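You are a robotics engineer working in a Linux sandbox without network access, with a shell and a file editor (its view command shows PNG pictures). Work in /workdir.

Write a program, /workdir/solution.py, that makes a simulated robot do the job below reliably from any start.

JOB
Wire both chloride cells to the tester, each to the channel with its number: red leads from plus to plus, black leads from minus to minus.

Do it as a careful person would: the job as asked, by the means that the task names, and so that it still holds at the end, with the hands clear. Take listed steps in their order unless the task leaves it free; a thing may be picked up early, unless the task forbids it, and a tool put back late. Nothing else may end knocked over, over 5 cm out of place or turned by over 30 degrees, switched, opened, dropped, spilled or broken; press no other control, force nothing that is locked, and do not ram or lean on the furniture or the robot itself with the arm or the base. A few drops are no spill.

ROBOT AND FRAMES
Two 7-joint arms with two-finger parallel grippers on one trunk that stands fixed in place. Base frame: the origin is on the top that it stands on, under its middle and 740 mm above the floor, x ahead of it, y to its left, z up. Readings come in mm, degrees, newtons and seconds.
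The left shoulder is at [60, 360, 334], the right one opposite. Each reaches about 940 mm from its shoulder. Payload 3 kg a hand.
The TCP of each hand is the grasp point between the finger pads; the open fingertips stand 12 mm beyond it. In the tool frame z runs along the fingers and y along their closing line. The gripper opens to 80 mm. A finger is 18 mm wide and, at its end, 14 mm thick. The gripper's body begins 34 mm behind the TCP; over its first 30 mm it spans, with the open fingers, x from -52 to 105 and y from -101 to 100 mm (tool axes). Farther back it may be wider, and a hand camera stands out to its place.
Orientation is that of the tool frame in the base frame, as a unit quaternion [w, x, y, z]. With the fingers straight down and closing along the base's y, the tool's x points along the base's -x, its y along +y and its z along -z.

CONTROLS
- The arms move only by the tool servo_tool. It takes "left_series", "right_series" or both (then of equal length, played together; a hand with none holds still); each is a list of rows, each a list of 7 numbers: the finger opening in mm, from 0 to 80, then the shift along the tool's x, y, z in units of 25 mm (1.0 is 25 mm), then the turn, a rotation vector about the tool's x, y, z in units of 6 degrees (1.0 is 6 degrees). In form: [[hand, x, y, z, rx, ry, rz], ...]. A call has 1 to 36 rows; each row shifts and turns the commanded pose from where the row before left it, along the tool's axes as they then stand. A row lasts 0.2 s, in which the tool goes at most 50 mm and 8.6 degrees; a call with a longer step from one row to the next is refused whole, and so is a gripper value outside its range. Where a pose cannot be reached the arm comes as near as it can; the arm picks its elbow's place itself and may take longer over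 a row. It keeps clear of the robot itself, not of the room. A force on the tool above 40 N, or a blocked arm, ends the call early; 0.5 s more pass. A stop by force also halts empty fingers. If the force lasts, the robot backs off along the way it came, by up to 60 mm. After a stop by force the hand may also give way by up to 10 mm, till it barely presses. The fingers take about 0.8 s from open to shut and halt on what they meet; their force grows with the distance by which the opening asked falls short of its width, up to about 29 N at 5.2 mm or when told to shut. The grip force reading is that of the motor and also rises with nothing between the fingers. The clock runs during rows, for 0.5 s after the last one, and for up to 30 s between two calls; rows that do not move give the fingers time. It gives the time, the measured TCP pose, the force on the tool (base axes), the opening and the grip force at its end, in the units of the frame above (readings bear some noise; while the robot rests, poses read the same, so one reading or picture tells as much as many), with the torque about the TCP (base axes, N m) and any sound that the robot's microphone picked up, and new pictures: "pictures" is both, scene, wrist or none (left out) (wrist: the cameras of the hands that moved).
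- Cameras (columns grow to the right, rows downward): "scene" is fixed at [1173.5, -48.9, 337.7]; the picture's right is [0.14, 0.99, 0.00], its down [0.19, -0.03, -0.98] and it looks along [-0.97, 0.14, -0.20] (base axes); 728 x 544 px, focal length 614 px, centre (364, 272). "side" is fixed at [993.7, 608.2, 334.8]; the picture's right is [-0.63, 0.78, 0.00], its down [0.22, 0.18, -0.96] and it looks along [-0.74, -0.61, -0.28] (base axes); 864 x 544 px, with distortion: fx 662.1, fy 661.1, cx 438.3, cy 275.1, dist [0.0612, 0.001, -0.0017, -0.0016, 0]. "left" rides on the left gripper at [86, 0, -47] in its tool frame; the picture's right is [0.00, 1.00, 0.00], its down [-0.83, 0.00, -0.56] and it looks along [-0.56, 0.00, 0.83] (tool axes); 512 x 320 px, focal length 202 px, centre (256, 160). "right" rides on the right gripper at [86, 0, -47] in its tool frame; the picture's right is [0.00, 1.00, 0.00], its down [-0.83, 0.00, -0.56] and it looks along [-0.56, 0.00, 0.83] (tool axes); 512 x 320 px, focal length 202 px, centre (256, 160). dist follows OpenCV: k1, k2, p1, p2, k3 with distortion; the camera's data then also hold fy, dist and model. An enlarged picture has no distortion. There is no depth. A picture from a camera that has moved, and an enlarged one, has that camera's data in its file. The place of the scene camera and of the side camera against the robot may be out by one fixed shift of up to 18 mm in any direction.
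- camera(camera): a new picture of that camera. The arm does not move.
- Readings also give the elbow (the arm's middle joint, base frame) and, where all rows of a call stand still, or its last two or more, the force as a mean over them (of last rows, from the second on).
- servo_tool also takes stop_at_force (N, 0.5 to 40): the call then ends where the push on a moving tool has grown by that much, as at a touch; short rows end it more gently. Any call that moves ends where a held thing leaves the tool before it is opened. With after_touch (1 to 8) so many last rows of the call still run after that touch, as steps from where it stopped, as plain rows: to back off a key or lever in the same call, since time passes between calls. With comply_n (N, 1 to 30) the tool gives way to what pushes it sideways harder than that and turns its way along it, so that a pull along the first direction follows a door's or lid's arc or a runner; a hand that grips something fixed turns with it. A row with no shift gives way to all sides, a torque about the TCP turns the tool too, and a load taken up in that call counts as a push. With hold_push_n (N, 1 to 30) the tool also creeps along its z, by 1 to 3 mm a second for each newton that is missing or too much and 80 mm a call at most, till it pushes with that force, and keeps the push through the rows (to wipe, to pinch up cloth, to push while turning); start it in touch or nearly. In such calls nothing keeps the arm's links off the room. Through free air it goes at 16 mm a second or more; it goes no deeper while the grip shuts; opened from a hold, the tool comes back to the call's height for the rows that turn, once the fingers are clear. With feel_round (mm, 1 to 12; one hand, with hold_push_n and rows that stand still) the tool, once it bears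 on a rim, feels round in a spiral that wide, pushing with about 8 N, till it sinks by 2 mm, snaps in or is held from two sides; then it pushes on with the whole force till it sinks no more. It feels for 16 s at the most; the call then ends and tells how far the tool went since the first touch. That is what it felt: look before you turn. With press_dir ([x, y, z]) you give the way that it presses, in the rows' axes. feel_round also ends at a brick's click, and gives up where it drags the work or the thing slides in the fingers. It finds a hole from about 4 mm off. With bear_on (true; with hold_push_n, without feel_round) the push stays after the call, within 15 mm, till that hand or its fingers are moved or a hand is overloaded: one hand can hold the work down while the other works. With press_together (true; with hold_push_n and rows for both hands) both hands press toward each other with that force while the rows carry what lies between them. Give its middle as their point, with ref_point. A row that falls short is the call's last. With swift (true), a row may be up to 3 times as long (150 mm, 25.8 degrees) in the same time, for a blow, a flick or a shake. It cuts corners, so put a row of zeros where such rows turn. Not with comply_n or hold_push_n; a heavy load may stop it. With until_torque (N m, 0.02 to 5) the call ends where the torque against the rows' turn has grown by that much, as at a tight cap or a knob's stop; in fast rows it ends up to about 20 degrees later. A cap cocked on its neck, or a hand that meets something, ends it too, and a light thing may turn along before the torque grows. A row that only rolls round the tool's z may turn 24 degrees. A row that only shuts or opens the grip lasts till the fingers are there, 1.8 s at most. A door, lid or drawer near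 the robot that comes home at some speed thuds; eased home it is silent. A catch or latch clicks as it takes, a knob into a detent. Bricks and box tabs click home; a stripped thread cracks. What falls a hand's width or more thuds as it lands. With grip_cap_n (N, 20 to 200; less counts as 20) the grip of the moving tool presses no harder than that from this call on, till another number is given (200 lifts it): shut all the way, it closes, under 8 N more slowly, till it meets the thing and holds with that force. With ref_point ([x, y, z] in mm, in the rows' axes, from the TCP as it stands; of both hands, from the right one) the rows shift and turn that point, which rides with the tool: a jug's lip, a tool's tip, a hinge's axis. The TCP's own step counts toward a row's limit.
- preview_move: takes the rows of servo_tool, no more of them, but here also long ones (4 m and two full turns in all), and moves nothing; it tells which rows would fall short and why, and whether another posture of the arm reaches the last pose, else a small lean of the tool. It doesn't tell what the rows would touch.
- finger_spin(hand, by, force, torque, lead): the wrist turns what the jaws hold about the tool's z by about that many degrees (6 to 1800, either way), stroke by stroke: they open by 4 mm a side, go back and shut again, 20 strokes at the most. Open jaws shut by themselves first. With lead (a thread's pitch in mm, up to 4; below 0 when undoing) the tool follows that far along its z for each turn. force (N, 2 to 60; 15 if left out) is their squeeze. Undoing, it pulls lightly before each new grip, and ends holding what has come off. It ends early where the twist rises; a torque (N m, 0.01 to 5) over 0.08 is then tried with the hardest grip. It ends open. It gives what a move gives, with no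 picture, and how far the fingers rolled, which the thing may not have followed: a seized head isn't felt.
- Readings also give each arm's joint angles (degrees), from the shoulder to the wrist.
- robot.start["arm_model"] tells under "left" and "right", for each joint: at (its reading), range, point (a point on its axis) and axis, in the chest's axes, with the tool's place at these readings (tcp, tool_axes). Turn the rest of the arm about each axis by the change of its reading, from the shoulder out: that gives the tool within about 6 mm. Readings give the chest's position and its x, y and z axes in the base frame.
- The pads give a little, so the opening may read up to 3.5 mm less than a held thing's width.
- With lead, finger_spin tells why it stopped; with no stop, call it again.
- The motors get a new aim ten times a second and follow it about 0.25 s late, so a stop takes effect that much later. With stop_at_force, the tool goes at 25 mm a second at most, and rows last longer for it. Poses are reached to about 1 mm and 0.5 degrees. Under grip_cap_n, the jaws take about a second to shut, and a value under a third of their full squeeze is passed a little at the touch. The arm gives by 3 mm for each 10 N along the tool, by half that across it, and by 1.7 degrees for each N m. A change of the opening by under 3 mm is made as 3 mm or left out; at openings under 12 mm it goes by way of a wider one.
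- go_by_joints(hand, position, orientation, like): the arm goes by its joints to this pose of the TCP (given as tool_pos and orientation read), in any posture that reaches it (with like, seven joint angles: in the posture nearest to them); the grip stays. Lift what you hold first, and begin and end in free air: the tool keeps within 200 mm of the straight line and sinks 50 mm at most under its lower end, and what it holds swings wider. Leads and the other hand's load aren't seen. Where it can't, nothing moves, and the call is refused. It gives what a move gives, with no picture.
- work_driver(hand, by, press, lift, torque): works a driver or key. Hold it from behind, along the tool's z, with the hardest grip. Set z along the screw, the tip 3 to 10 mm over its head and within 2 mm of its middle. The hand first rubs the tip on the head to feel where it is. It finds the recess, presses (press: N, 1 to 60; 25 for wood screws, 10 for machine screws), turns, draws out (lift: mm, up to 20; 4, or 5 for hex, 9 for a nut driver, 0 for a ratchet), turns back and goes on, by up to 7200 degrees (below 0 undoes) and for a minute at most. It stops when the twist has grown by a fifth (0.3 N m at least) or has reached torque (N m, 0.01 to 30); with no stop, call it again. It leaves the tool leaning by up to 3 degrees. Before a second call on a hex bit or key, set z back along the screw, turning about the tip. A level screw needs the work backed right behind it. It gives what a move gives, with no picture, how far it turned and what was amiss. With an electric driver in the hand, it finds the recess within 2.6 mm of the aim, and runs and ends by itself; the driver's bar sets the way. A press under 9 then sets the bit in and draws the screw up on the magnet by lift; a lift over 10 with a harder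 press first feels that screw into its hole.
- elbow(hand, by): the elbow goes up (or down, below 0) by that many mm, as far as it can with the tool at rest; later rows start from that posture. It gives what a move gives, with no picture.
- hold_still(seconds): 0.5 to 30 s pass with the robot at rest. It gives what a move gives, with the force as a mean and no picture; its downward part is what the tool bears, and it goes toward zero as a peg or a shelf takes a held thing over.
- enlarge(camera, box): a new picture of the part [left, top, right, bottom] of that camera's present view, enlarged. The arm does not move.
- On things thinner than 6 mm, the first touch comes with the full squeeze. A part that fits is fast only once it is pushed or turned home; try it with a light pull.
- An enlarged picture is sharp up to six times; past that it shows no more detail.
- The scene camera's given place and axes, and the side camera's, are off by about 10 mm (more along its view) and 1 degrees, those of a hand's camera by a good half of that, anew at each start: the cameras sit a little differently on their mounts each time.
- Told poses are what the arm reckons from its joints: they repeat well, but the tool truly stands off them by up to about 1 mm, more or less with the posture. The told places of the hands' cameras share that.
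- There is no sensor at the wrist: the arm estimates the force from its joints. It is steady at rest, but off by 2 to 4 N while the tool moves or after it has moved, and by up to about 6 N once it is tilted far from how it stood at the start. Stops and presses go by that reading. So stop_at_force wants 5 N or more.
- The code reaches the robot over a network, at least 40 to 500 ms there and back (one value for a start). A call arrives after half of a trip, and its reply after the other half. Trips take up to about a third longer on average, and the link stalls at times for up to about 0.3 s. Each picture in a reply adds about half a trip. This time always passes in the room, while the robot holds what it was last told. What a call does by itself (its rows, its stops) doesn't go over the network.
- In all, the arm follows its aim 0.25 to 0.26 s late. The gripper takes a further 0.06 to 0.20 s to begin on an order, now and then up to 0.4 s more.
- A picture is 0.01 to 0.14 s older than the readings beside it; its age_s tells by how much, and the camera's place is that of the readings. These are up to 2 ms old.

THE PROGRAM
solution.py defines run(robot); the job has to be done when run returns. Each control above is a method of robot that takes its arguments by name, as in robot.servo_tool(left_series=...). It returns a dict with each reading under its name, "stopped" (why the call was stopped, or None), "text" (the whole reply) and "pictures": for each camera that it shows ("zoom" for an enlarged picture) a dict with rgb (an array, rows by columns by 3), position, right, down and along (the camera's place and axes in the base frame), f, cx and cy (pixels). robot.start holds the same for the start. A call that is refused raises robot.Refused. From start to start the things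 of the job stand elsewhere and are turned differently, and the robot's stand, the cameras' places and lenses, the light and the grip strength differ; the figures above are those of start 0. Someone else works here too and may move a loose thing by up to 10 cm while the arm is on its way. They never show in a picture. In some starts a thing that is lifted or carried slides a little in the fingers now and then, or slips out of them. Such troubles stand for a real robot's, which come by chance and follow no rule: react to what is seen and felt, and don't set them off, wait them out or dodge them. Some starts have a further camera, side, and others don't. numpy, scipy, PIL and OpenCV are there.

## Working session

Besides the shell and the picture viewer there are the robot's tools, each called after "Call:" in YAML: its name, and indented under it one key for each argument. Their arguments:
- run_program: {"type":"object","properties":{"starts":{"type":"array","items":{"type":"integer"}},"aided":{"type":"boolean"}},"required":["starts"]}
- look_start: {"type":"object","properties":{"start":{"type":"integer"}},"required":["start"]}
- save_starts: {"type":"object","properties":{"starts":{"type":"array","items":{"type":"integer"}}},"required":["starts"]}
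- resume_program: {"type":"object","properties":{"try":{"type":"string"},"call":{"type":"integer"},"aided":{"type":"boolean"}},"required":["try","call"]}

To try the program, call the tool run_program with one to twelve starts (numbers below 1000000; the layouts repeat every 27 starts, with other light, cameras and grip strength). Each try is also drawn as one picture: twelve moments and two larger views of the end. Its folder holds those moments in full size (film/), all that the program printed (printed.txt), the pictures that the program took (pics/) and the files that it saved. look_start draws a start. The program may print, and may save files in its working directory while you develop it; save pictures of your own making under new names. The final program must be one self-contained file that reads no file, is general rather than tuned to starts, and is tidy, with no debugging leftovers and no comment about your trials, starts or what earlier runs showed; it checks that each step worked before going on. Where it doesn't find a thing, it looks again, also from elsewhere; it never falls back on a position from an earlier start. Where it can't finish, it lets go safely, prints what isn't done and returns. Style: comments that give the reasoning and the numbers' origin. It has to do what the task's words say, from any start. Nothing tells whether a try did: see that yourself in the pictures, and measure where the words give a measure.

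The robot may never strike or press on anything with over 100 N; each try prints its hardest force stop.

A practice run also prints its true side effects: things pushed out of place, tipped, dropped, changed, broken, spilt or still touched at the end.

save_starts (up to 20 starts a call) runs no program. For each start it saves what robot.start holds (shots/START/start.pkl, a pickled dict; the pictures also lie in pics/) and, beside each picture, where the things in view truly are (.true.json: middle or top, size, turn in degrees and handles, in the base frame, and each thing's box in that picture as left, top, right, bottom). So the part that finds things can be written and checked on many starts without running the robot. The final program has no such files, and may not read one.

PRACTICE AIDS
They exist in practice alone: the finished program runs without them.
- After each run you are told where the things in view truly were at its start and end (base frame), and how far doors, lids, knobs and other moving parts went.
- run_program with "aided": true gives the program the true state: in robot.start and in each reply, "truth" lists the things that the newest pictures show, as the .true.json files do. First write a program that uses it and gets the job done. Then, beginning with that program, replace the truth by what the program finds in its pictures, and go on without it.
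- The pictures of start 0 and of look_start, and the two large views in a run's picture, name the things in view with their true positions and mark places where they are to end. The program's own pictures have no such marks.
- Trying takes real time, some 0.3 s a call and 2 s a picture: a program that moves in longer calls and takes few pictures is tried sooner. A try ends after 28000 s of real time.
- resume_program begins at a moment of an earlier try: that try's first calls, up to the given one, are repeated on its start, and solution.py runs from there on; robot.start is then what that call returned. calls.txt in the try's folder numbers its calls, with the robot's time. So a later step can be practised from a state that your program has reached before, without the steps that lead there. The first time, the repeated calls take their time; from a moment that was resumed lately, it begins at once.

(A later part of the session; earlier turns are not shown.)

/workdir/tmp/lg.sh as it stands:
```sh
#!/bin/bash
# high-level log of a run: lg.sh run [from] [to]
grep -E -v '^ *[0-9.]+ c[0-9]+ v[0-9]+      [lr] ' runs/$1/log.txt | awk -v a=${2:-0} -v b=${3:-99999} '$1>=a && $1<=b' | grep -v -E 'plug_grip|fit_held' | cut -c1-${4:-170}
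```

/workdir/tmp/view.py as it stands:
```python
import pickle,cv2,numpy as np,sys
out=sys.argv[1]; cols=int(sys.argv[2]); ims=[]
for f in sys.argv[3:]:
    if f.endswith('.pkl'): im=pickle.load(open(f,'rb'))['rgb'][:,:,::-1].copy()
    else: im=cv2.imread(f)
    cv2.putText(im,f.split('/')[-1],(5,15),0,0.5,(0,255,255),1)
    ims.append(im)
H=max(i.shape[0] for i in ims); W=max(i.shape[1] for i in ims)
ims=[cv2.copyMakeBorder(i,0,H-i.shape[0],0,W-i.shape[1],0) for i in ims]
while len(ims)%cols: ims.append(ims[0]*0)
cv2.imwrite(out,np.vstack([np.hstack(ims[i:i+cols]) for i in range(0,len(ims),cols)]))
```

Call:
run_program:
  starts: [6,10,15,18,19,28,29,30,31,32,34,36]
  aided: true

```text
start 6: the program ran to its end; ended at 732 s after 398 calls; force stops 0; side effects: none; picture: runs/020_start6/film.png
truly, at the start (base frame, mm): black lead middle [492.0, -128.0, 3.0]; black plug middle [377.0, -171.0, 7.0], turned 80.0 degrees; black plug middle [398.0, -49.0, 7.0], turned 80.0 degrees; red lead middle [524.0, -35.0, 4.0]; red plug middle [438.0, -122.0, 6.0], turned 106.0 degrees; red plug middle [405.0, -3.0, 7.0], turned 105.0 degrees; black lead middle [498.0, 188.0, 3.0]; black plug middle [403.0, 110.0, 7.0], turned 99.0 degrees; black plug middle [383.0, 232.0, 7.0], turned 99.0 degrees; red lead middle [461.0, 393.0, 3.0]; red plug middle [367.0, 315.0, 7.0], turned 99.0 degrees; red plug middle [347.0, 438.0, 7.0], turned 99.0 degrees; chloride cell middle [237.0, 314.0, 72.0], turned 78.0 degrees
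truly, at the end (base frame, mm): black lead middle [413.0, -162.0, 28.0]; black plug middle [315.0, -272.0, 45.0], turned 92.0 degrees; black plug middle [327.0, -49.0, 45.0], turned 90.0 degrees; red lead middle [412.0, -76.0, 26.0]; red plug middle [313.0, -177.0, 45.0], turned 92.0 degrees; red plug middle [326.0, 13.0, 45.0], turned 90.0 degrees; black lead middle [420.0, 172.0, 23.0]; black plug middle [326.0, 87.0, 45.0], turned 90.0 degrees; black plug middle [315.0, 261.0, 45.0], turned 86.0 degrees; red lead middle [419.0, 250.0, 24.0]; red plug middle [326.0, 149.0, 45.0], turned 90.0 degrees; red plug middle [322.0, 355.0, 45.0], turned 85.0 degrees; chloride cell middle [242.0, 314.0, 72.0], turned 86.0 degrees; chloride cell middle [238.0, -226.0, 72.0], turned 92.0 degrees
connect: the plug is not where it was seen
connect: the plug is not where it was seen
connect: the plug is not where it was seen
connect: the plug is not where it was seen
connect: the right hand was stopped: stopped in row 7 (right hand): the force on the tool changed by as much as was asked; the commanded pose now lies on the row's line, as far along as the tool got
Both cells are wired to their channels.

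start 10: the program ran to its end; ended at 462 s after 278 calls; force stops 0; side effects: none; picture: runs/020_start10/film.png
truly, at the start (base frame, mm): black lead middle [541.0, -295.0, 3.0]; black plug middle [485.0, -404.0, 7.0], turned 123.0 degrees; black plug middle [419.0, -300.0, 7.0], turned 123.0 degrees; red lead middle [516.0, -134.0, 3.0]; red plug middle [437.0, -227.0, 7.0], turned 109.0 degrees; red plug middle [396.0, -110.0, 7.0], turned 109.0 degrees; black lead middle [525.0, 54.0, 3.0]; black plug middle [440.0, -35.0, 7.0], turned 106.0 degrees; black plug middle [406.0, 85.0, 7.0], turned 106.0 degrees; red lead middle [620.0, 178.0, -3.0]; red plug middle [506.0, 137.0, 6.0], turned 80.0 degrees; red plug middle [527.0, 258.0, 7.0], turned 80.0 degrees; chloride cell middle [268.0, -300.0, 72.0], turned 84.0 degrees
truly, at the end (base frame, mm): black lead middle [427.0, -255.0, 28.0]; black plug middle [339.0, -355.0, 45.0], turned 84.0 degrees; black plug middle [326.0, -149.0, 45.0], turned 90.0 degrees; red lead middle [434.0, -174.0, 21.0]; red plug middle [349.0, -261.0, 45.0], turned 84.0 degrees; red plug middle [326.0, -87.0, 45.0], turned 90.0 degrees; black lead middle [417.0, 79.0, 23.0]; black plug middle [326.0, -13.0, 45.0], turned 90.0 degrees; black plug middle [313.0, 172.0, 45.0], turned 87.0 degrees; red lead middle [415.0, 159.0, 26.0]; red plug middle [326.0, 49.0, 45.0], turned 90.0 degrees; red plug middle [318.0, 266.0, 45.0], turned 87.0 degrees; chloride cell middle [268.0, -300.0, 72.0], turned 84.0 degrees; chloride cell middle [239.0, 223.0, 72.0], turned 87.0 degrees
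Both cells are wired to their channels.

start 15: the program ran to its end; ended at 627 s after 336 calls; force stops 0; side effects: none; picture: runs/020_start15/film.png
truly, at the start (base frame, mm): black lead middle [529.0, -171.0, 3.0]; black plug middle [406.0, -173.0, 7.0], turned 60.0 degrees; black plug middle [467.0, -65.0, 7.0], turned 60.0 degrees; red lead middle [475.0, 59.0, 3.0]; red plug middle [371.0, -7.0, 7.0], turned 92.0 degrees; red plug middle [366.0, 117.0, 7.0], turned 92.0 degrees; black lead middle [506.0, 263.0, 3.0]; black plug middle [419.0, 176.0, 7.0], turned 104.0 degrees; black plug middle [388.0, 296.0, 7.0], turned 104.0 degrees; red lead middle [595.0, 393.0, 1.0]; red plug middle [482.0, 345.0, 6.0], turned 83.0 degrees; red plug middle [497.0, 467.0, 7.0], turned 83.0 degrees; chloride cell middle [267.0, 427.0, 72.0], turned 83.0 degrees; chloride cell middle [180.0, -105.0, 72.0], turned 117.0 degrees
truly, at the end (base frame, mm): black lead middle [383.0, -81.0, 28.0]; black plug middle [271.0, -190.0, 45.0], turned 91.0 degrees; black plug middle [326.0, 51.0, 45.0], turned 90.0 degrees; red lead middle [391.0, -1.0, 31.0]; red plug middle [271.0, -95.0, 45.0], turned 91.0 degrees; red plug middle [326.0, 113.0, 45.0], turned 90.0 degrees; black lead middle [429.0, 272.0, 23.0]; black plug middle [326.0, 187.0, 45.0], turned 90.0 degrees; black plug middle [337.0, 371.0, 45.0], turned 83.0 degrees; red lead middle [430.0, 349.0, 26.0]; red plug middle [326.0, 249.0, 45.0], turned 90.0 degrees; red plug middle [349.0, 465.0, 45.0], turned 83.0 degrees; chloride cell middle [267.0, 427.0, 72.0], turned 83.0 degrees
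connect: the right hand fell short of its goal
connect: the pin does not find the hole
Both cells are wired to their channels.

start 18: the program ran to its end; ended at 557 s after 277 calls; force stops 0; side effects: none; picture: runs/020_start18/film.png
truly, at the start (base frame, mm): black lead middle [506.0, -366.0, 3.0]; black plug middle [408.0, -441.0, 7.0], turned 97.0 degrees; black plug middle [394.0, -318.0, 7.0], turned 97.0 degrees; red lead middle [538.0, -122.0, 3.0]; red plug middle [441.0, -197.0, 7.0], turned 98.0 degrees; red plug middle [424.0, -75.0, 7.0], turned 98.0 degrees; black lead middle [538.0, 10.0, 3.0]; black plug middle [424.0, -34.0, 7.0], turned 80.0 degrees; black plug middle [445.0, 88.0, 7.0], turned 80.0 degrees; red lead middle [466.0, 276.0, 3.0]; red plug middle [356.0, 221.0, 7.0], turned 86.0 degrees; red plug middle [364.0, 345.0, 7.0], turned 86.0 degrees; chloride cell middle [259.0, -321.0, 72.0], turned 103.0 degrees; chloride cell middle [232.0, 202.0, 72.0], turned 99.0 degrees
truly, at the end (base frame, mm): black lead middle [431.0, -244.0, 26.0]; black plug middle [344.0, -355.0, 45.0], turned 101.0 degrees; black plug middle [326.0, -149.0, 45.0], turned 90.0 degrees; red lead middle [426.0, -170.0, 23.0]; red plug middle [327.0, -262.0, 45.0], turned 101.0 degrees; red plug middle [326.0, -87.0, 45.0], turned 90.0 degrees; black lead middle [417.0, 83.0, 23.0]; black plug middle [326.0, -13.0, 45.0], turned 90.0 degrees; black plug middle [315.0, 167.0, 45.0], turned 99.0 degrees; red lead middle [405.0, 165.0, 27.0]; red plug middle [327.0, 49.0, 45.0], turned 90.0 degrees; red plug middle [300.0, 261.0, 45.0], turned 99.0 degrees; chloride cell middle [261.0, -322.0, 72.0], turned 100.0 degrees
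Both cells are wired to their channels.

start 19: the program ran to its end; ended at 498 s after 309 calls; force stops 0; side effects: none; picture: runs/020_start19/film.png
truly, at the start (base frame, mm): black lead middle [521.0, -427.0, 3.0]; black plug middle [417.0, -492.0, 7.0], turned 91.0 degrees; black plug middle [414.0, -368.0, 7.0], turned 91.0 degrees; red lead middle [560.0, -176.0, 3.0]; red plug middle [437.0, -179.0, 7.0], turned 61.0 degrees; red plug middle [497.0, -71.0, 7.0], turned 61.0 degrees; black lead middle [479.0, 11.0, 3.0]; black plug middle [409.0, -89.0, 7.0], turned 114.0 degrees; black plug middle [358.0, 24.0, 7.0], turned 114.0 degrees; red lead middle [429.0, 190.0, 3.0]; red plug middle [316.0, 143.0, 7.0], turned 82.0 degrees; red plug middle [333.0, 266.0, 7.0], turned 82.0 degrees; chloride cell middle [254.0, -403.0, 72.0], turned 93.0 degrees
truly, at the end (base frame, mm): black lead middle [425.0, -346.0, 23.0]; black plug middle [332.0, -447.0, 45.0], turned 93.0 degrees; black plug middle [326.0, -249.0, 45.0], turned 90.0 degrees; red lead middle [427.0, -269.0, 23.0]; red plug middle [328.0, -352.0, 45.0], turned 93.0 degrees; red plug middle [326.0, -187.0, 45.0], turned 90.0 degrees; black lead middle [402.0, -11.0, 23.0]; black plug middle [327.0, -113.0, 45.0], turned 90.0 degrees; black plug middle [288.0, 67.0, 45.0], turned 102.0 degrees; red lead middle [385.0, 71.0, 26.0]; red plug middle [326.0, -51.0, 45.0], turned 90.0 degrees; red plug middle [268.0, 160.0, 45.0], turned 101.0 degrees; chloride cell middle [254.0, -403.0, 72.0], turned 93.0 degrees
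connect: the right hand was stopped: stopped in row 3 (right hand): the held thing left the tool; the commanded pose is now the measured one
Both cells are wired to their channels.

start 28: the program ran to its end; ended at 659 s after 375 calls; force stops 0; side effects: none; picture: runs/020_start28/film.png
truly, at the start (base frame, mm): black lead middle [470.0, -68.0, 3.0]; black plug middle [349.0, -80.0, 7.0], turned 66.0 degrees; black plug middle [402.0, 39.0, 7.0], turned 60.0 degrees; red lead middle [492.0, 72.0, 4.0]; red plug middle [414.0, -27.0, 7.0], turned 113.0 degrees; red plug middle [370.0, 105.0, 7.0], turned 104.0 degrees; black lead middle [493.0, 255.0, 3.0]; black plug middle [377.0, 215.0, 7.0], turned 78.0 degrees; black plug middle [401.0, 336.0, 7.0], turned 78.0 degrees; red lead middle [607.0, 287.0, -1.0]; red plug middle [494.0, 237.0, 7.0], turned 84.0 degrees; red plug middle [510.0, 359.0, 6.0], turned 84.0 degrees; chloride cell middle [162.0, -108.0, 72.0], turned 114.0 degrees; chloride cell middle [255.0, 415.0, 72.0], turned 80.0 degrees
truly, at the end (base frame, mm): black lead middle [364.0, -73.0, 21.0]; black plug middle [249.0, -191.0, 45.0], turned 90.0 degrees; black plug middle [326.0, 51.0, 45.0], turned 90.0 degrees; red lead middle [329.0, 38.0, 60.0]; red plug middle [250.0, -96.0, 45.0], turned 91.0 degrees; red plug middle [326.0, 113.0, 45.0], turned -90.0 degrees; black lead middle [424.0, 268.0, 22.0]; black plug middle [326.0, 187.0, 45.0], turned 90.0 degrees; black plug middle [324.0, 357.0, 45.0], turned 81.0 degrees; red lead middle [429.0, 350.0, 26.0]; red plug middle [327.0, 249.0, 45.0], turned 90.0 degrees; red plug middle [339.0, 450.0, 45.0], turned 81.0 degrees; chloride cell middle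 [255.0, 415.0, 72.0], turned 81.0 degrees
connect: the right hand was stopped: stopped in row 3 (right hand): the held thing left the tool; the commanded pose is now the measured one
connect: the fingers did not get hold of the lead
Both cells are wired to their channels.

start 29: the program ran to its end; ended at 1636 s after 952 calls; force stops 0; side effects: none; picture: runs/020_start29/film.png
truly, at the start (base frame, mm): black lead middle [514.0, -317.0, 3.0]; black plug middle [457.0, -426.0, 7.0], turned 122.0 degrees; black plug middle [391.0, -321.0, 7.0], turned 122.0 degrees; red lead middle [538.0, -86.0, 4.0]; red plug middle [468.0, -188.0, 7.0], turned 118.0 degrees; red plug middle [421.0, -83.0, 7.0], turned 121.0 degrees; black lead middle [525.0, 26.0, 3.0]; black plug middle [421.0, -25.0, 7.0], turned 82.0 degrees; black plug middle [419.0, 96.0, 7.0], turned 84.0 degrees; red lead middle [518.0, 262.0, 3.0]; red plug middle [410.0, 205.0, 7.0], turned 88.0 degrees; red plug middle [415.0, 328.0, 7.0], turned 88.0 degrees; chloride cell middle [257.0, 220.0, 72.0], turned 71.0 degrees
truly, at the end (base frame, mm): black lead middle [415.0, -260.0, 25.0]; black plug middle [318.0, -366.0, 45.0], turned 91.0 degrees; black plug middle [326.0, -149.0, 45.0], turned 90.0 degrees; red lead middle [397.0, -154.0, 28.0]; red plug middle [318.0, -271.0, 45.0], turned 91.0 degrees; red plug middle [326.0, -87.0, 45.0], turned 92.0 degrees; black lead middle [417.0, 40.0, 24.0]; black plug middle [336.0, -80.0, 20.0], turned 120.0 degrees; black plug middle [330.0, 160.0, 45.0], turned 78.0 degrees; red lead middle [433.0, 144.0, 25.0]; red plug middle [327.0, 49.0, 45.0], turned 90.0 degrees; red plug middle [348.0, 254.0, 45.0],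 turned 78.0 degrees; chloride cell middle [241.0, -321.0, 72.0], turned 91.0 degrees; chloride cell middle [264.0, 222.0, 72.0], turned 79.0 degrees
connect: the red lead does not come to lie well
connect: the fingers did not get hold of the lead
connect: the fingers did not get hold of the lead
connect: a black lead was not found
connect: a black lead was not found
connect: a black lead was not found
connect: a black lead was not found
connect: a black lead was not found
connect: a black lead was not found
connect: a black lead was not found
connect: a black lead was not found
connect: a black lead was not found
connect: a black lead was not found
connect: a black lead was not found
connect: a black lead was not found
connect: a black lead was not found
connect: a black lead was not found
connect: a black lead was not found
connect: a black lead was not found
connect: a black lead was not found
connect: a black lead was not found
Not done: the plug at channel 2 minus

start 30: the program ran to its end; ended at 539 s after 282 calls; force stops 0; side effects: none; picture: runs/020_start30/film.png
truly, at the start (base frame, mm): black lead middle [551.0, -101.0, 3.0]; black plug middle [451.0, -172.0, 7.0], turned 95.0 degrees; black plug middle [441.0, -49.0, 7.0], turned 95.0 degrees; red lead middle [547.0, 108.0, 4.0]; red plug middle [425.0, 94.0, 7.0], turned 66.0 degrees; red plug middle [475.0, 207.0, 6.0], turned 67.0 degrees; black lead middle [527.0, 219.0, 3.0]; black plug middle [422.0, 155.0, 7.0], turned 90.0 degrees; black plug middle [420.0, 279.0, 7.0], turned 91.0 degrees; red lead middle [563.0, 489.0, 3.0]; red plug middle [502.0, 382.0, 7.0], turned 120.0 degrees; red plug middle [440.0, 490.0, 7.0], turned 120.0 degrees; chloride cell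 middle [253.0, 407.0, 72.0], turned 106.0 degrees
truly, at the end (base frame, mm): black lead middle [383.0, -78.0, 25.0]; black plug middle [272.0, -190.0, 45.0], turned 93.0 degrees; black plug middle [326.0, 51.0, 45.0], turned 90.0 degrees; red lead middle [389.0, 2.0, 28.0]; red plug middle [267.0, -96.0, 45.0], turned 93.0 degrees; red plug middle [326.0, 113.0, 45.0], turned 90.0 degrees; black lead middle [425.0, 288.0, 22.0]; black plug middle [327.0, 187.0, 45.0], turned 90.0 degrees; black plug middle [339.0, 382.0, 45.0], turned 105.0 degrees; red lead middle [408.0, 372.0, 30.0]; red plug middle [326.0, 249.0, 45.0], turned 90.0 degrees; red plug middle [313.0, 473.0, 45.0], turned 105.0 degrees; chloride cell middle [253.0, 407.0, 72.0], turned 106.0 degrees
Both cells are wired to their channels.

start 31: the program ran to its end; ended at 722 s after 362 calls; force stops 0; side effects: none; picture: runs/020_start31/film.png
truly, at the start (base frame, mm): black lead middle [568.0, -349.0, 2.0]; black plug middle [451.0, -387.0, 7.0], turned 77.0 degrees; black plug middle [478.0, -266.0, 7.0], turned 77.0 degrees; red lead middle [526.0, -106.0, 3.0]; red plug middle [466.0, -198.0, 7.0], turned 109.0 degrees; red plug middle [394.0, -101.0, 7.0], turned 113.0 degrees; black lead middle [543.0, -116.0, 4.0]; black plug middle [406.0, -133.0, 7.0], turned 72.0 degrees; black plug middle [493.0, -5.0, 7.0], turned 60.0 degrees; red lead middle [515.0, 124.0, 3.0]; red plug middle [397.0, 91.0, 7.0], turned 75.0 degrees; red plug middle [428.0, 211.0, 7.0], turned 75.0 degrees; chloride cell middle [258.0, -397.0, 72.0], turned 105.0 degrees
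truly, at the end (base frame, mm): black lead middle [433.0, -330.0, 21.0]; black plug middle [345.0, -431.0, 45.0], turned 100.0 degrees; black plug middle [326.0, -249.0, 45.0], turned 90.0 degrees; red lead middle [412.0, -222.0, 28.0]; red plug middle [329.0, -338.0, 45.0], turned 100.0 degrees; red plug middle [326.0, -187.0, 45.0], turned 91.0 degrees; black lead middle [387.0, -41.0, 37.0]; black plug middle [326.0, -113.0, 45.0], turned 90.0 degrees; black plug middle [298.0, 87.0, 45.0], turned 96.0 degrees; red lead middle [393.0, 72.0, 25.0]; red plug middle [326.0, -51.0, 45.0], turned 90.0 degrees; red plug middle [287.0, 181.0, 45.0], turned 96.0 degrees; chloride cell middle [262.0, -398.0, 72.0], turned 100.0 degrees
connect: the right hand was stopped: stopped in row 3 (right hand): the held thing left the tool; the commanded pose is now the measured one
Both cells are wired to their channels.

start 32: the program ran to its end; ended at 593 s after 342 calls; force stops 0; side effects: none; picture: runs/020_start32/film.png
truly, at the start (base frame, mm): black lead middle [562.0, -106.0, 4.0]; black plug middle [472.0, -186.0, 7.0], turned 104.0 degrees; black plug middle [444.0, -69.0, 6.0], turned 97.0 degrees; red lead middle [491.0, -86.0, 3.0]; red plug middle [367.0, -88.0, 7.0], turned 60.0 degrees; red plug middle [431.0, 18.0, 7.0], turned 63.0 degrees; black lead middle [506.0, 97.0, 3.0]; black plug middle [383.0, 93.0, 7.0], turned 61.0 degrees; black plug middle [443.0, 202.0, 7.0], turned 61.0 degrees; red lead middle [559.0, 342.0, 3.0]; red plug middle [460.0, 270.0, 7.0], turned 96.0 degrees; red plug middle [448.0, 394.0, 7.0], turned 96.0 degrees; chloride cell middle [263.0, 320.0, 72.0], turned 94.0 degrees
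truly, at the end (base frame, mm): black lead middle [414.0, -167.0, 26.0]; black plug middle [331.0, -292.0, 45.0], turned 104.0 degrees; black plug middle [326.0, -49.0, 45.0], turned 90.0 degrees; red lead middle [411.0, -90.0, 23.0]; red plug middle [308.0, -199.0, 45.0], turned 104.0 degrees; red plug middle [327.0, 13.0, 45.0], turned 90.0 degrees; black lead middle [430.0, 180.0, 22.0]; black plug middle [326.0, 87.0, 45.0], turned 90.0 degrees; black plug middle [342.0, 278.0, 45.0], turned 94.0 degrees; red lead middle [422.0, 262.0, 28.0]; red plug middle [326.0, 149.0, 45.0], turned 90.0 degrees; red plug middle [336.0, 373.0, 45.0], turned 94.0 degrees; chloride cell middle [263.0, 320.0, 72.0], turned 94.0 degrees; chloride cell middle [246.0, -264.0, 72.0], turned 104.0 degrees
connect: the right hand was stopped: stopped in row 5 (right hand): the held thing left the tool; the commanded pose is now the measured one
Both cells are wired to their channels.

start 34: the program ran to its end; ended at 586 s after 341 calls; force stops 0; side effects: none; picture: runs/020_start34/film.png
truly, at the start (base frame, mm): black lead middle [540.0, -200.0, 4.0]; black plug middle [418.0, -213.0, 7.0], turned 65.0 degrees; black plug middle [469.0, -99.0, 7.0], turned 64.0 degrees; red lead middle [504.0, -98.0, 3.0]; red plug middle [393.0, -150.0, 7.0], turned 85.0 degrees; red plug middle [403.0, -26.0, 7.0], turned 82.0 degrees; black lead middle [487.0, 29.0, 3.0]; black plug middle [364.0, 38.0, 7.0], turned 55.0 degrees; black plug middle [435.0, 139.0, 7.0], turned 55.0 degrees; red lead middle [507.0, 292.0, 3.0]; red plug middle [386.0, 272.0, 7.0], turned 69.0 degrees; red plug middle [430.0, 388.0, 7.0], turned 69.0 degrees; chloride cell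 middle [247.0, -276.0, 72.0], turned 102.0 degrees
truly, at the end (base frame, mm): black lead middle [423.0, -198.0, 23.0]; black plug middle [332.0, -313.0, 45.0], turned 98.0 degrees; black plug middle [326.0, -99.0, 45.0], turned 90.0 degrees; red lead middle [421.0, -132.0, 26.0]; red plug middle [319.0, -219.0, 45.0], turned 98.0 degrees; red plug middle [326.0, -37.0, 45.0], turned 90.0 degrees; black lead middle [425.0, 114.0, 22.0]; black plug middle [326.0, 37.0, 45.0], turned 90.0 degrees; black plug middle [324.0, 204.0, 45.0], turned 80.0 degrees; red lead middle [430.0, 193.0, 25.0]; red plug middle [326.0, 99.0, 45.0], turned 90.0 degrees; red plug middle [341.0, 298.0, 45.0], turned 79.0 degrees; chloride cell middle [250.0, -276.0, 72.0], turned 98.0 degrees; chloride cell middle [258.0, 265.0, 72.0], turned 80.0 degrees
connect: the plug is not where it was seen
Both cells are wired to their channels.

start 36: the program ran to its end; ended at 541 s after 290 calls; force stops 0; side effects: none; picture: runs/020_start36/film.png
truly, at the start (base frame, mm): black lead middle [594.0, -264.0, 1.0]; black plug middle [474.0, -283.0, 7.0], turned 69.0 degrees; black plug middle [518.0, -168.0, 7.0], turned 69.0 degrees; red lead middle [519.0, 53.0, 3.0]; red plug middle [406.0, 6.0, 7.0], turned 82.0 degrees; red plug middle [423.0, 129.0, 7.0], turned 82.0 degrees; black lead middle [545.0, 128.0, 4.0]; black plug middle [442.0, 60.0, 7.0], turned 95.0 degrees; black plug middle [436.0, 183.0, 7.0], turned 93.0 degrees; red lead middle [622.0, 332.0, -5.0]; red plug middle [541.0, 241.0, 7.0], turned 108.0 degrees; red plug middle [504.0, 358.0, 6.0], turned 108.0 degrees; chloride cell middle [263.0, 302.0, 72.0], turned 87.0 degrees
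truly, at the end (base frame, mm): black lead middle [411.0, -160.0, 22.0]; black plug middle [313.0, -264.0, 45.0], turned 91.0 degrees; black plug middle [326.0, -49.0, 45.0], turned 90.0 degrees; red lead middle [416.0, -75.0, 23.0]; red plug middle [313.0, -170.0, 45.0], turned 91.0 degrees; red plug middle [326.0, 13.0, 45.0], turned 90.0 degrees; black lead middle [431.0, 165.0, 22.0]; black plug middle [326.0, 87.0, 45.0], turned 90.0 degrees; black plug middle [337.0, 250.0, 45.0], turned 86.0 degrees; red lead middle [431.0, 244.0, 27.0]; red plug middle [326.0, 149.0, 45.0], turned 90.0 degrees; red plug middle [343.0, 345.0, 45.0], turned 86.0 degrees; chloride cell middle [263.0, 302.0, 72.0], turned 87.0 degrees
Both cells are wired to their channels.
```

```bash
cd /workdir && tmp/lg.sh 020_start29 60 800 140 | grep -v -E "find_lead|confirm|push_home|follow|in_the_way.*None, None|free_place|line_up|pinch.*None|find_hole.*None|^ *[0-9.]+ c[0-9]+ v[0-9]+ tug \[" | sed -e 's/map\[[0-9, ]*\], //' | head -70
```

```text
  63.5 c40 v18 relocate [H[ 306.9 -318.6    1. ]] -> None
  65.7 c42 v19 loose_ends [Wire(cell 1 minus), [Plug(b [ 447.5 -431. ] 30 s1.00), Plug(b [ 379.5 -329. ] 30 s0.99)]]
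  68.8 c44 v20 hover_look [Plug(b [ 447.5 -431. ] 30 s1.00)] -> [Plug(b [ 448.3 -431.7] 32 s1.00), True]
 106.3 c66 v24 inspect [cell 1 minus] -> -1.2
 108.7 c68 v25 loose_ends [Wire(cell 1 minus), [Plug(b [ 380.4 -326.3] 36 s0.98)]]
 108.7 c68 v25 in_the_way [Wire(cell 1 minus)] -> [Plug(r [ 459.5 -193. ] 30 s1.00), Wire(cell 1 plus)]
 111.8 c70 v26 loose_ends [Wire(cell 1 plus), [Plug(r [ 459.5 -193. ] 30 s1.00), Plug(r [411.5 -87. ] 30 s1.00)]]
 115.1 c72 v27 hover_look [Plug(r [ 459.5 -193. ] 30 s1.00)] -> [Plug(r [ 458.4 -192.8] 28 s1.00), True]
 150.8 c91 v31 inspect [cell 1 plus] -> -1.0
 153.5 c93 v32 loose_ends [Wire(cell 1 minus), [Plug(b [ 378.4 -326.3] 36 s1.00)]]
 156.8 c95 v33 hover_look [Plug(b [ 378.4 -326.3] 36 s1.00)] -> [Plug(b [ 381.3 -324.4] 36 s1.00), True]
 194.7 c115 v37 inspect [channel 1 minus] -> -1.0
 196.9 c117 v38 relocate [H[ 306.8 -318.5    1. ]] -> None
 199.0 c119 v39 loose_ends [Wire(cell 1 plus), [Plug(r [386.2 -56.9] -18 s0.97)]]
 202.0 c121 v40 hover_look [Plug(r [386.2 -56.9] -18 s0.97)] -> [Plug(r [386.7 -56. ] -22 s1.00), True]
 202.0 c121 v40 tug_grip [Plug(r [386.7 -56. ] -22 s1.00)] -> [Pose([ 497.1 -124.7   14.4] y-83 l20), 140.0, 0, [  18.7 -156.9    0.
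 235.9 c131 v41 loose_ends [Wire(cell 1 plus), [Plug(r [ 448.4 -158.7] -36 s1.00)]]
 235.9 c131 v41 in_the_way [Wire(cell 1 plus)] -> [Plug(b [ 446.5 -134.4] -48 s0.93), Wire(channel 2 minus)]
 239.7 c133 v42 relocate [H[319.1 198.3 -18.8]] -> None
 252.8 c141 v43 relocate [H[326.6 209.6 -10.8]] -> None
 252.8 c141 v43 drag [H[318.8 200.1 -18.7], H[325.3 210.   -9.7]] -> None
 255.6 c143 v44 loose_ends [Wire(channel 2 minus), [Plug(b [479.4 -29.5] -42 s0.99), Plug(b [ 447.7 -133.4] -54 s0.96)]]
 259.2 c145 v45 hover_look [Plug(b [479.4 -29.5] -42 s0.99)] -> [Plug(b [480.8 -28.5] -43 s1.00), True]
 295.5 c164 v49 inspect [cell 2 minus] -> 0.5
 299.0 c166 v50 loose_ends [Wire(cell 1 plus), [Plug(r [ 377.9 -165.8] 72 s0.99)]]
 299.0 c166 v50 in_the_way [Wire(cell 1 plus)] -> [Plug(b [ 351.7 -169.6] 54 s0.98), Wire(channel 2 minus)]
 302.2 c168 v51 loose_ends [Wire(channel 2 minus), [Plug(b [ 349.7 -173.6] 54 s0.94)]]
 305.6 c170 v52 hover_look [Plug(b [ 349.7 -173.6] 54 s0.94)] -> [Plug(b [ 359.  -168.5] 60 s0.97), True]
 305.6 c170 v52 tug_grip [Plug(b [ 359.  -168.5] 60 s0.97)] -> [Pose([429.5 -43.8  14.4] y79 l20), 150.0, 0, [ 31.5 154.8   0. ]]
 332.5 c180 v53 loose_ends [Wire(cell 1 plus), [Plug(r [340.2 -76.1] 18 s0.96)]]
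 332.5 c180 v53 in_the_way [Wire(cell 1 plus)] -> [Plug(b [329.5 -57.5] 0 s0.86), Wire(channel 2 minus)]
 335.6 c182 v54 loose_ends [Wire(channel 2 minus), []]
 356.6 c192 v58 loose_ends [Wire(channel 2 minus), [Plug(b [329.5 -59.5] 0 s0.89)]]
 360.4 c194 v59 hover_look [Plug(b [329.5 -59.5] 0 s0.89)] -> [Plug(b [332.7 -58.5] -8 s1.00), True]
 360.4 c194 v59 tug_grip [Plug(b [332.7 -58.5] -8 s1.00)] -> [Pose([383.3 -62.4  15. ] y31 l40), 50.0, 0, [64.   1.4  0. ]]
 384.4 c204 v60 loose_ends [Wire(cell 1 plus), [Plug(r [346.8 -51.6] 24 s0.98)]]
 387.4 c206 v61 hover_look [Plug(r [346.8 -51.6] 24 s0.98)] -> [Plug(r [348.8 -53.6] 24 s0.98), True]
 387.4 c206 v61 tug_grip [Plug(r [348.8 -53.6] 24 s0.98)] -> [Pose([395.8 -33.3  15. ] y24 l40), 50.0, 0, [58.5 26.   0. ]]
 412.3 c216 v62 loose_ends [Wire(cell 1 plus), [Plug(r [ 396.5 -122.6] 48 s1.00)]]
 412.3 c216 v62 in_the_way [Wire(cell 1 plus)] -> [Plug(b [ 374.2 -104.1] 18 s0.96), Wire(channel 2 minus)]
 415.3 c218 v63 loose_ends [Wire(channel 2 minus), [Plug(b [ 376.2 -104.1] 18 s0.96)]]
 418.5 c220 v64 hover_look [Plug(b [ 376.2 -104.1] 18 s0.96)] -> [Plug(b [ 377.5 -102.9] 13 s1.00), True]
 418.5 c220 v64 tug_grip [Plug(b [ 377.5 -102.9] 13 s1.00)] -> [Pose([430.7 -86.3  14.4] y30 l20), 60.0, 0, [55.2 32.4  0. ]]
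 442.2 c230 v65 loose_ends [Wire(cell 1 plus), [Plug(r [400.8 -59.6] 24 s1.00)]]
 445.2 c232 v66 hover_look [Plug(r [400.8 -59.6] 24 s1.00)] -> [Plug(r [399.8 -63.4] 27 s1.00), True]
 445.2 c232 v66 tug_grip [Plug(r [399.8 -63.4] 27 s1.00)] -> [Pose([440.6 -41.5  14.4] y10 l20), 50.0, 0, [58.1 26.9  0. ]]
 470.3 c242 v67 loose_ends [Wire(cell 1 plus), [Plug(r [ 425.7 -127.6] 54 s1.00)]]
 470.3 c242 v67 in_the_way [Wire(cell 1 plus)] -> [Plug(b [ 400.2 -108.1] 18 s0.95), Wire(channel 2 minus)]
 473.4 c244 v68 loose_ends [Wire(channel 2 minus), [Plug(b [ 400.2 -110.1] 18 s0.96)]]
 476.5 c246 v69 hover_look [Plug(b [ 400.2 -110.1] 18 s0.96)] -> [Plug(b [ 405.5 -110.5] 16 s1.00), True]
 476.5 c246 v69 tug_grip [Plug(b [ 405.5 -110.5] 16 s1.00)] -> [Pose([456.  -88.8  14.4] y35 l20), 60.0, 0, [52.6 36.5  0. ]]
 498.5 c254 v69 ## connect: the red lead does not come to lie well
 501.1 c256 v70 relocate [H[ 307.  -318.7    1. ]] -> None
 503.2 c258 v71 loose_ends [Wire(cell 1 plus), [Plug(r [411.6 -29.1] 6 s0.99)]]
 506.2 c260 v72 hover_look [Plug(r [411.6 -29.1] 6 s0.99)] -> [Plug(r [409.7 -28.3] 0 s1.00), True]
 506.2 c260 v72 tug_grip [Plug(r [409.7 -28.3] 0 s1.00)] -> [Pose([465.5 -25.8  14.4] y6 l20), 60.0, 0, [63.7  6.4  0. ]]
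 531.0 c270 v73 loose_ends [Wire(cell 1 plus), [Plug(r [ 425.4 -113.5] 42 s1.00)]]
 531.0 c270 v73 in_the_way [Wire(cell 1 plus)] -> [Plug(b [407.5 -85.5] 0 s0.91), Wire(channel 2 minus)]
 534.0 c272 v74 loose_ends [Wire(channel 2 minus), []]
 554.5 c282 v78 loose_ends [Wire(channel 2 minus), [Plug(b [441.5 -87.5] -180 s0.92)]]
 558.7 c284 v79 hover_look [Plug(b [441.5 -87.5] -180 s0.92)] -> [Plug(b [410.3 -89.2] 1 s1.00), True]
 558.7 c284 v79 tug_grip [Plug(b [410.3 -89.2] 1 s1.00)] -> [Pose([464.2 -80.9  14.4] y25 l20), 60.0, 0, [58.1 26.9  0. ]]
 584.5 c294 v80 loose_ends [Wire(cell 1 plus), [Plug(r [420.4 -64.3] 36 s1.00)]]
 587.4 c296 v81 hover_look [Plug(r [420.4 -64.3] 36 s1.00)] -> [Plug(r [420.8 -64.5] 36 s1.00), True]
 587.4 c296 v81 tug_grip [Plug(r [420.8 -64.5] 36 s1.00)] -> [Pose([424.6 -63.1  14.4] y51 l20), 8, 0, [0. 0. 0.]]
 608.4 c305 v82 loose_ends [Wire(cell 1 plus), [Plug(r [497.9 -89.2] -72 s0.85)]]
 611.9 c307 v83 hover_look [Plug(r [497.9 -89.2] -72 s0.85)] -> [Plug(r [497.9 -91.2] -72 s0.83), False]
 611.9 c307 v83 tug_grip [Plug(r [497.9 -91.2] -72 s0.83)] -> [Pose([ 513.2 -155.1   14.4] y-72 l20), 70.0, 0, [  3.3 -63.9  
 620.8 c312 v83 pinch [Pose([ 513.2 -155.1   14.4] y-72 l20), [2, 25]] !! the fingers did not get hold of the lead
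 620.8 c312 v83 ## connect: the fingers did not get hold of the lead
```

```bash
cd /workdir && python tmp/view.py tmp/v.png 4 $(ls runs/020_start29/v*map_bench.pkl | sed -n '5,20p')
```

```text
(no output)
```

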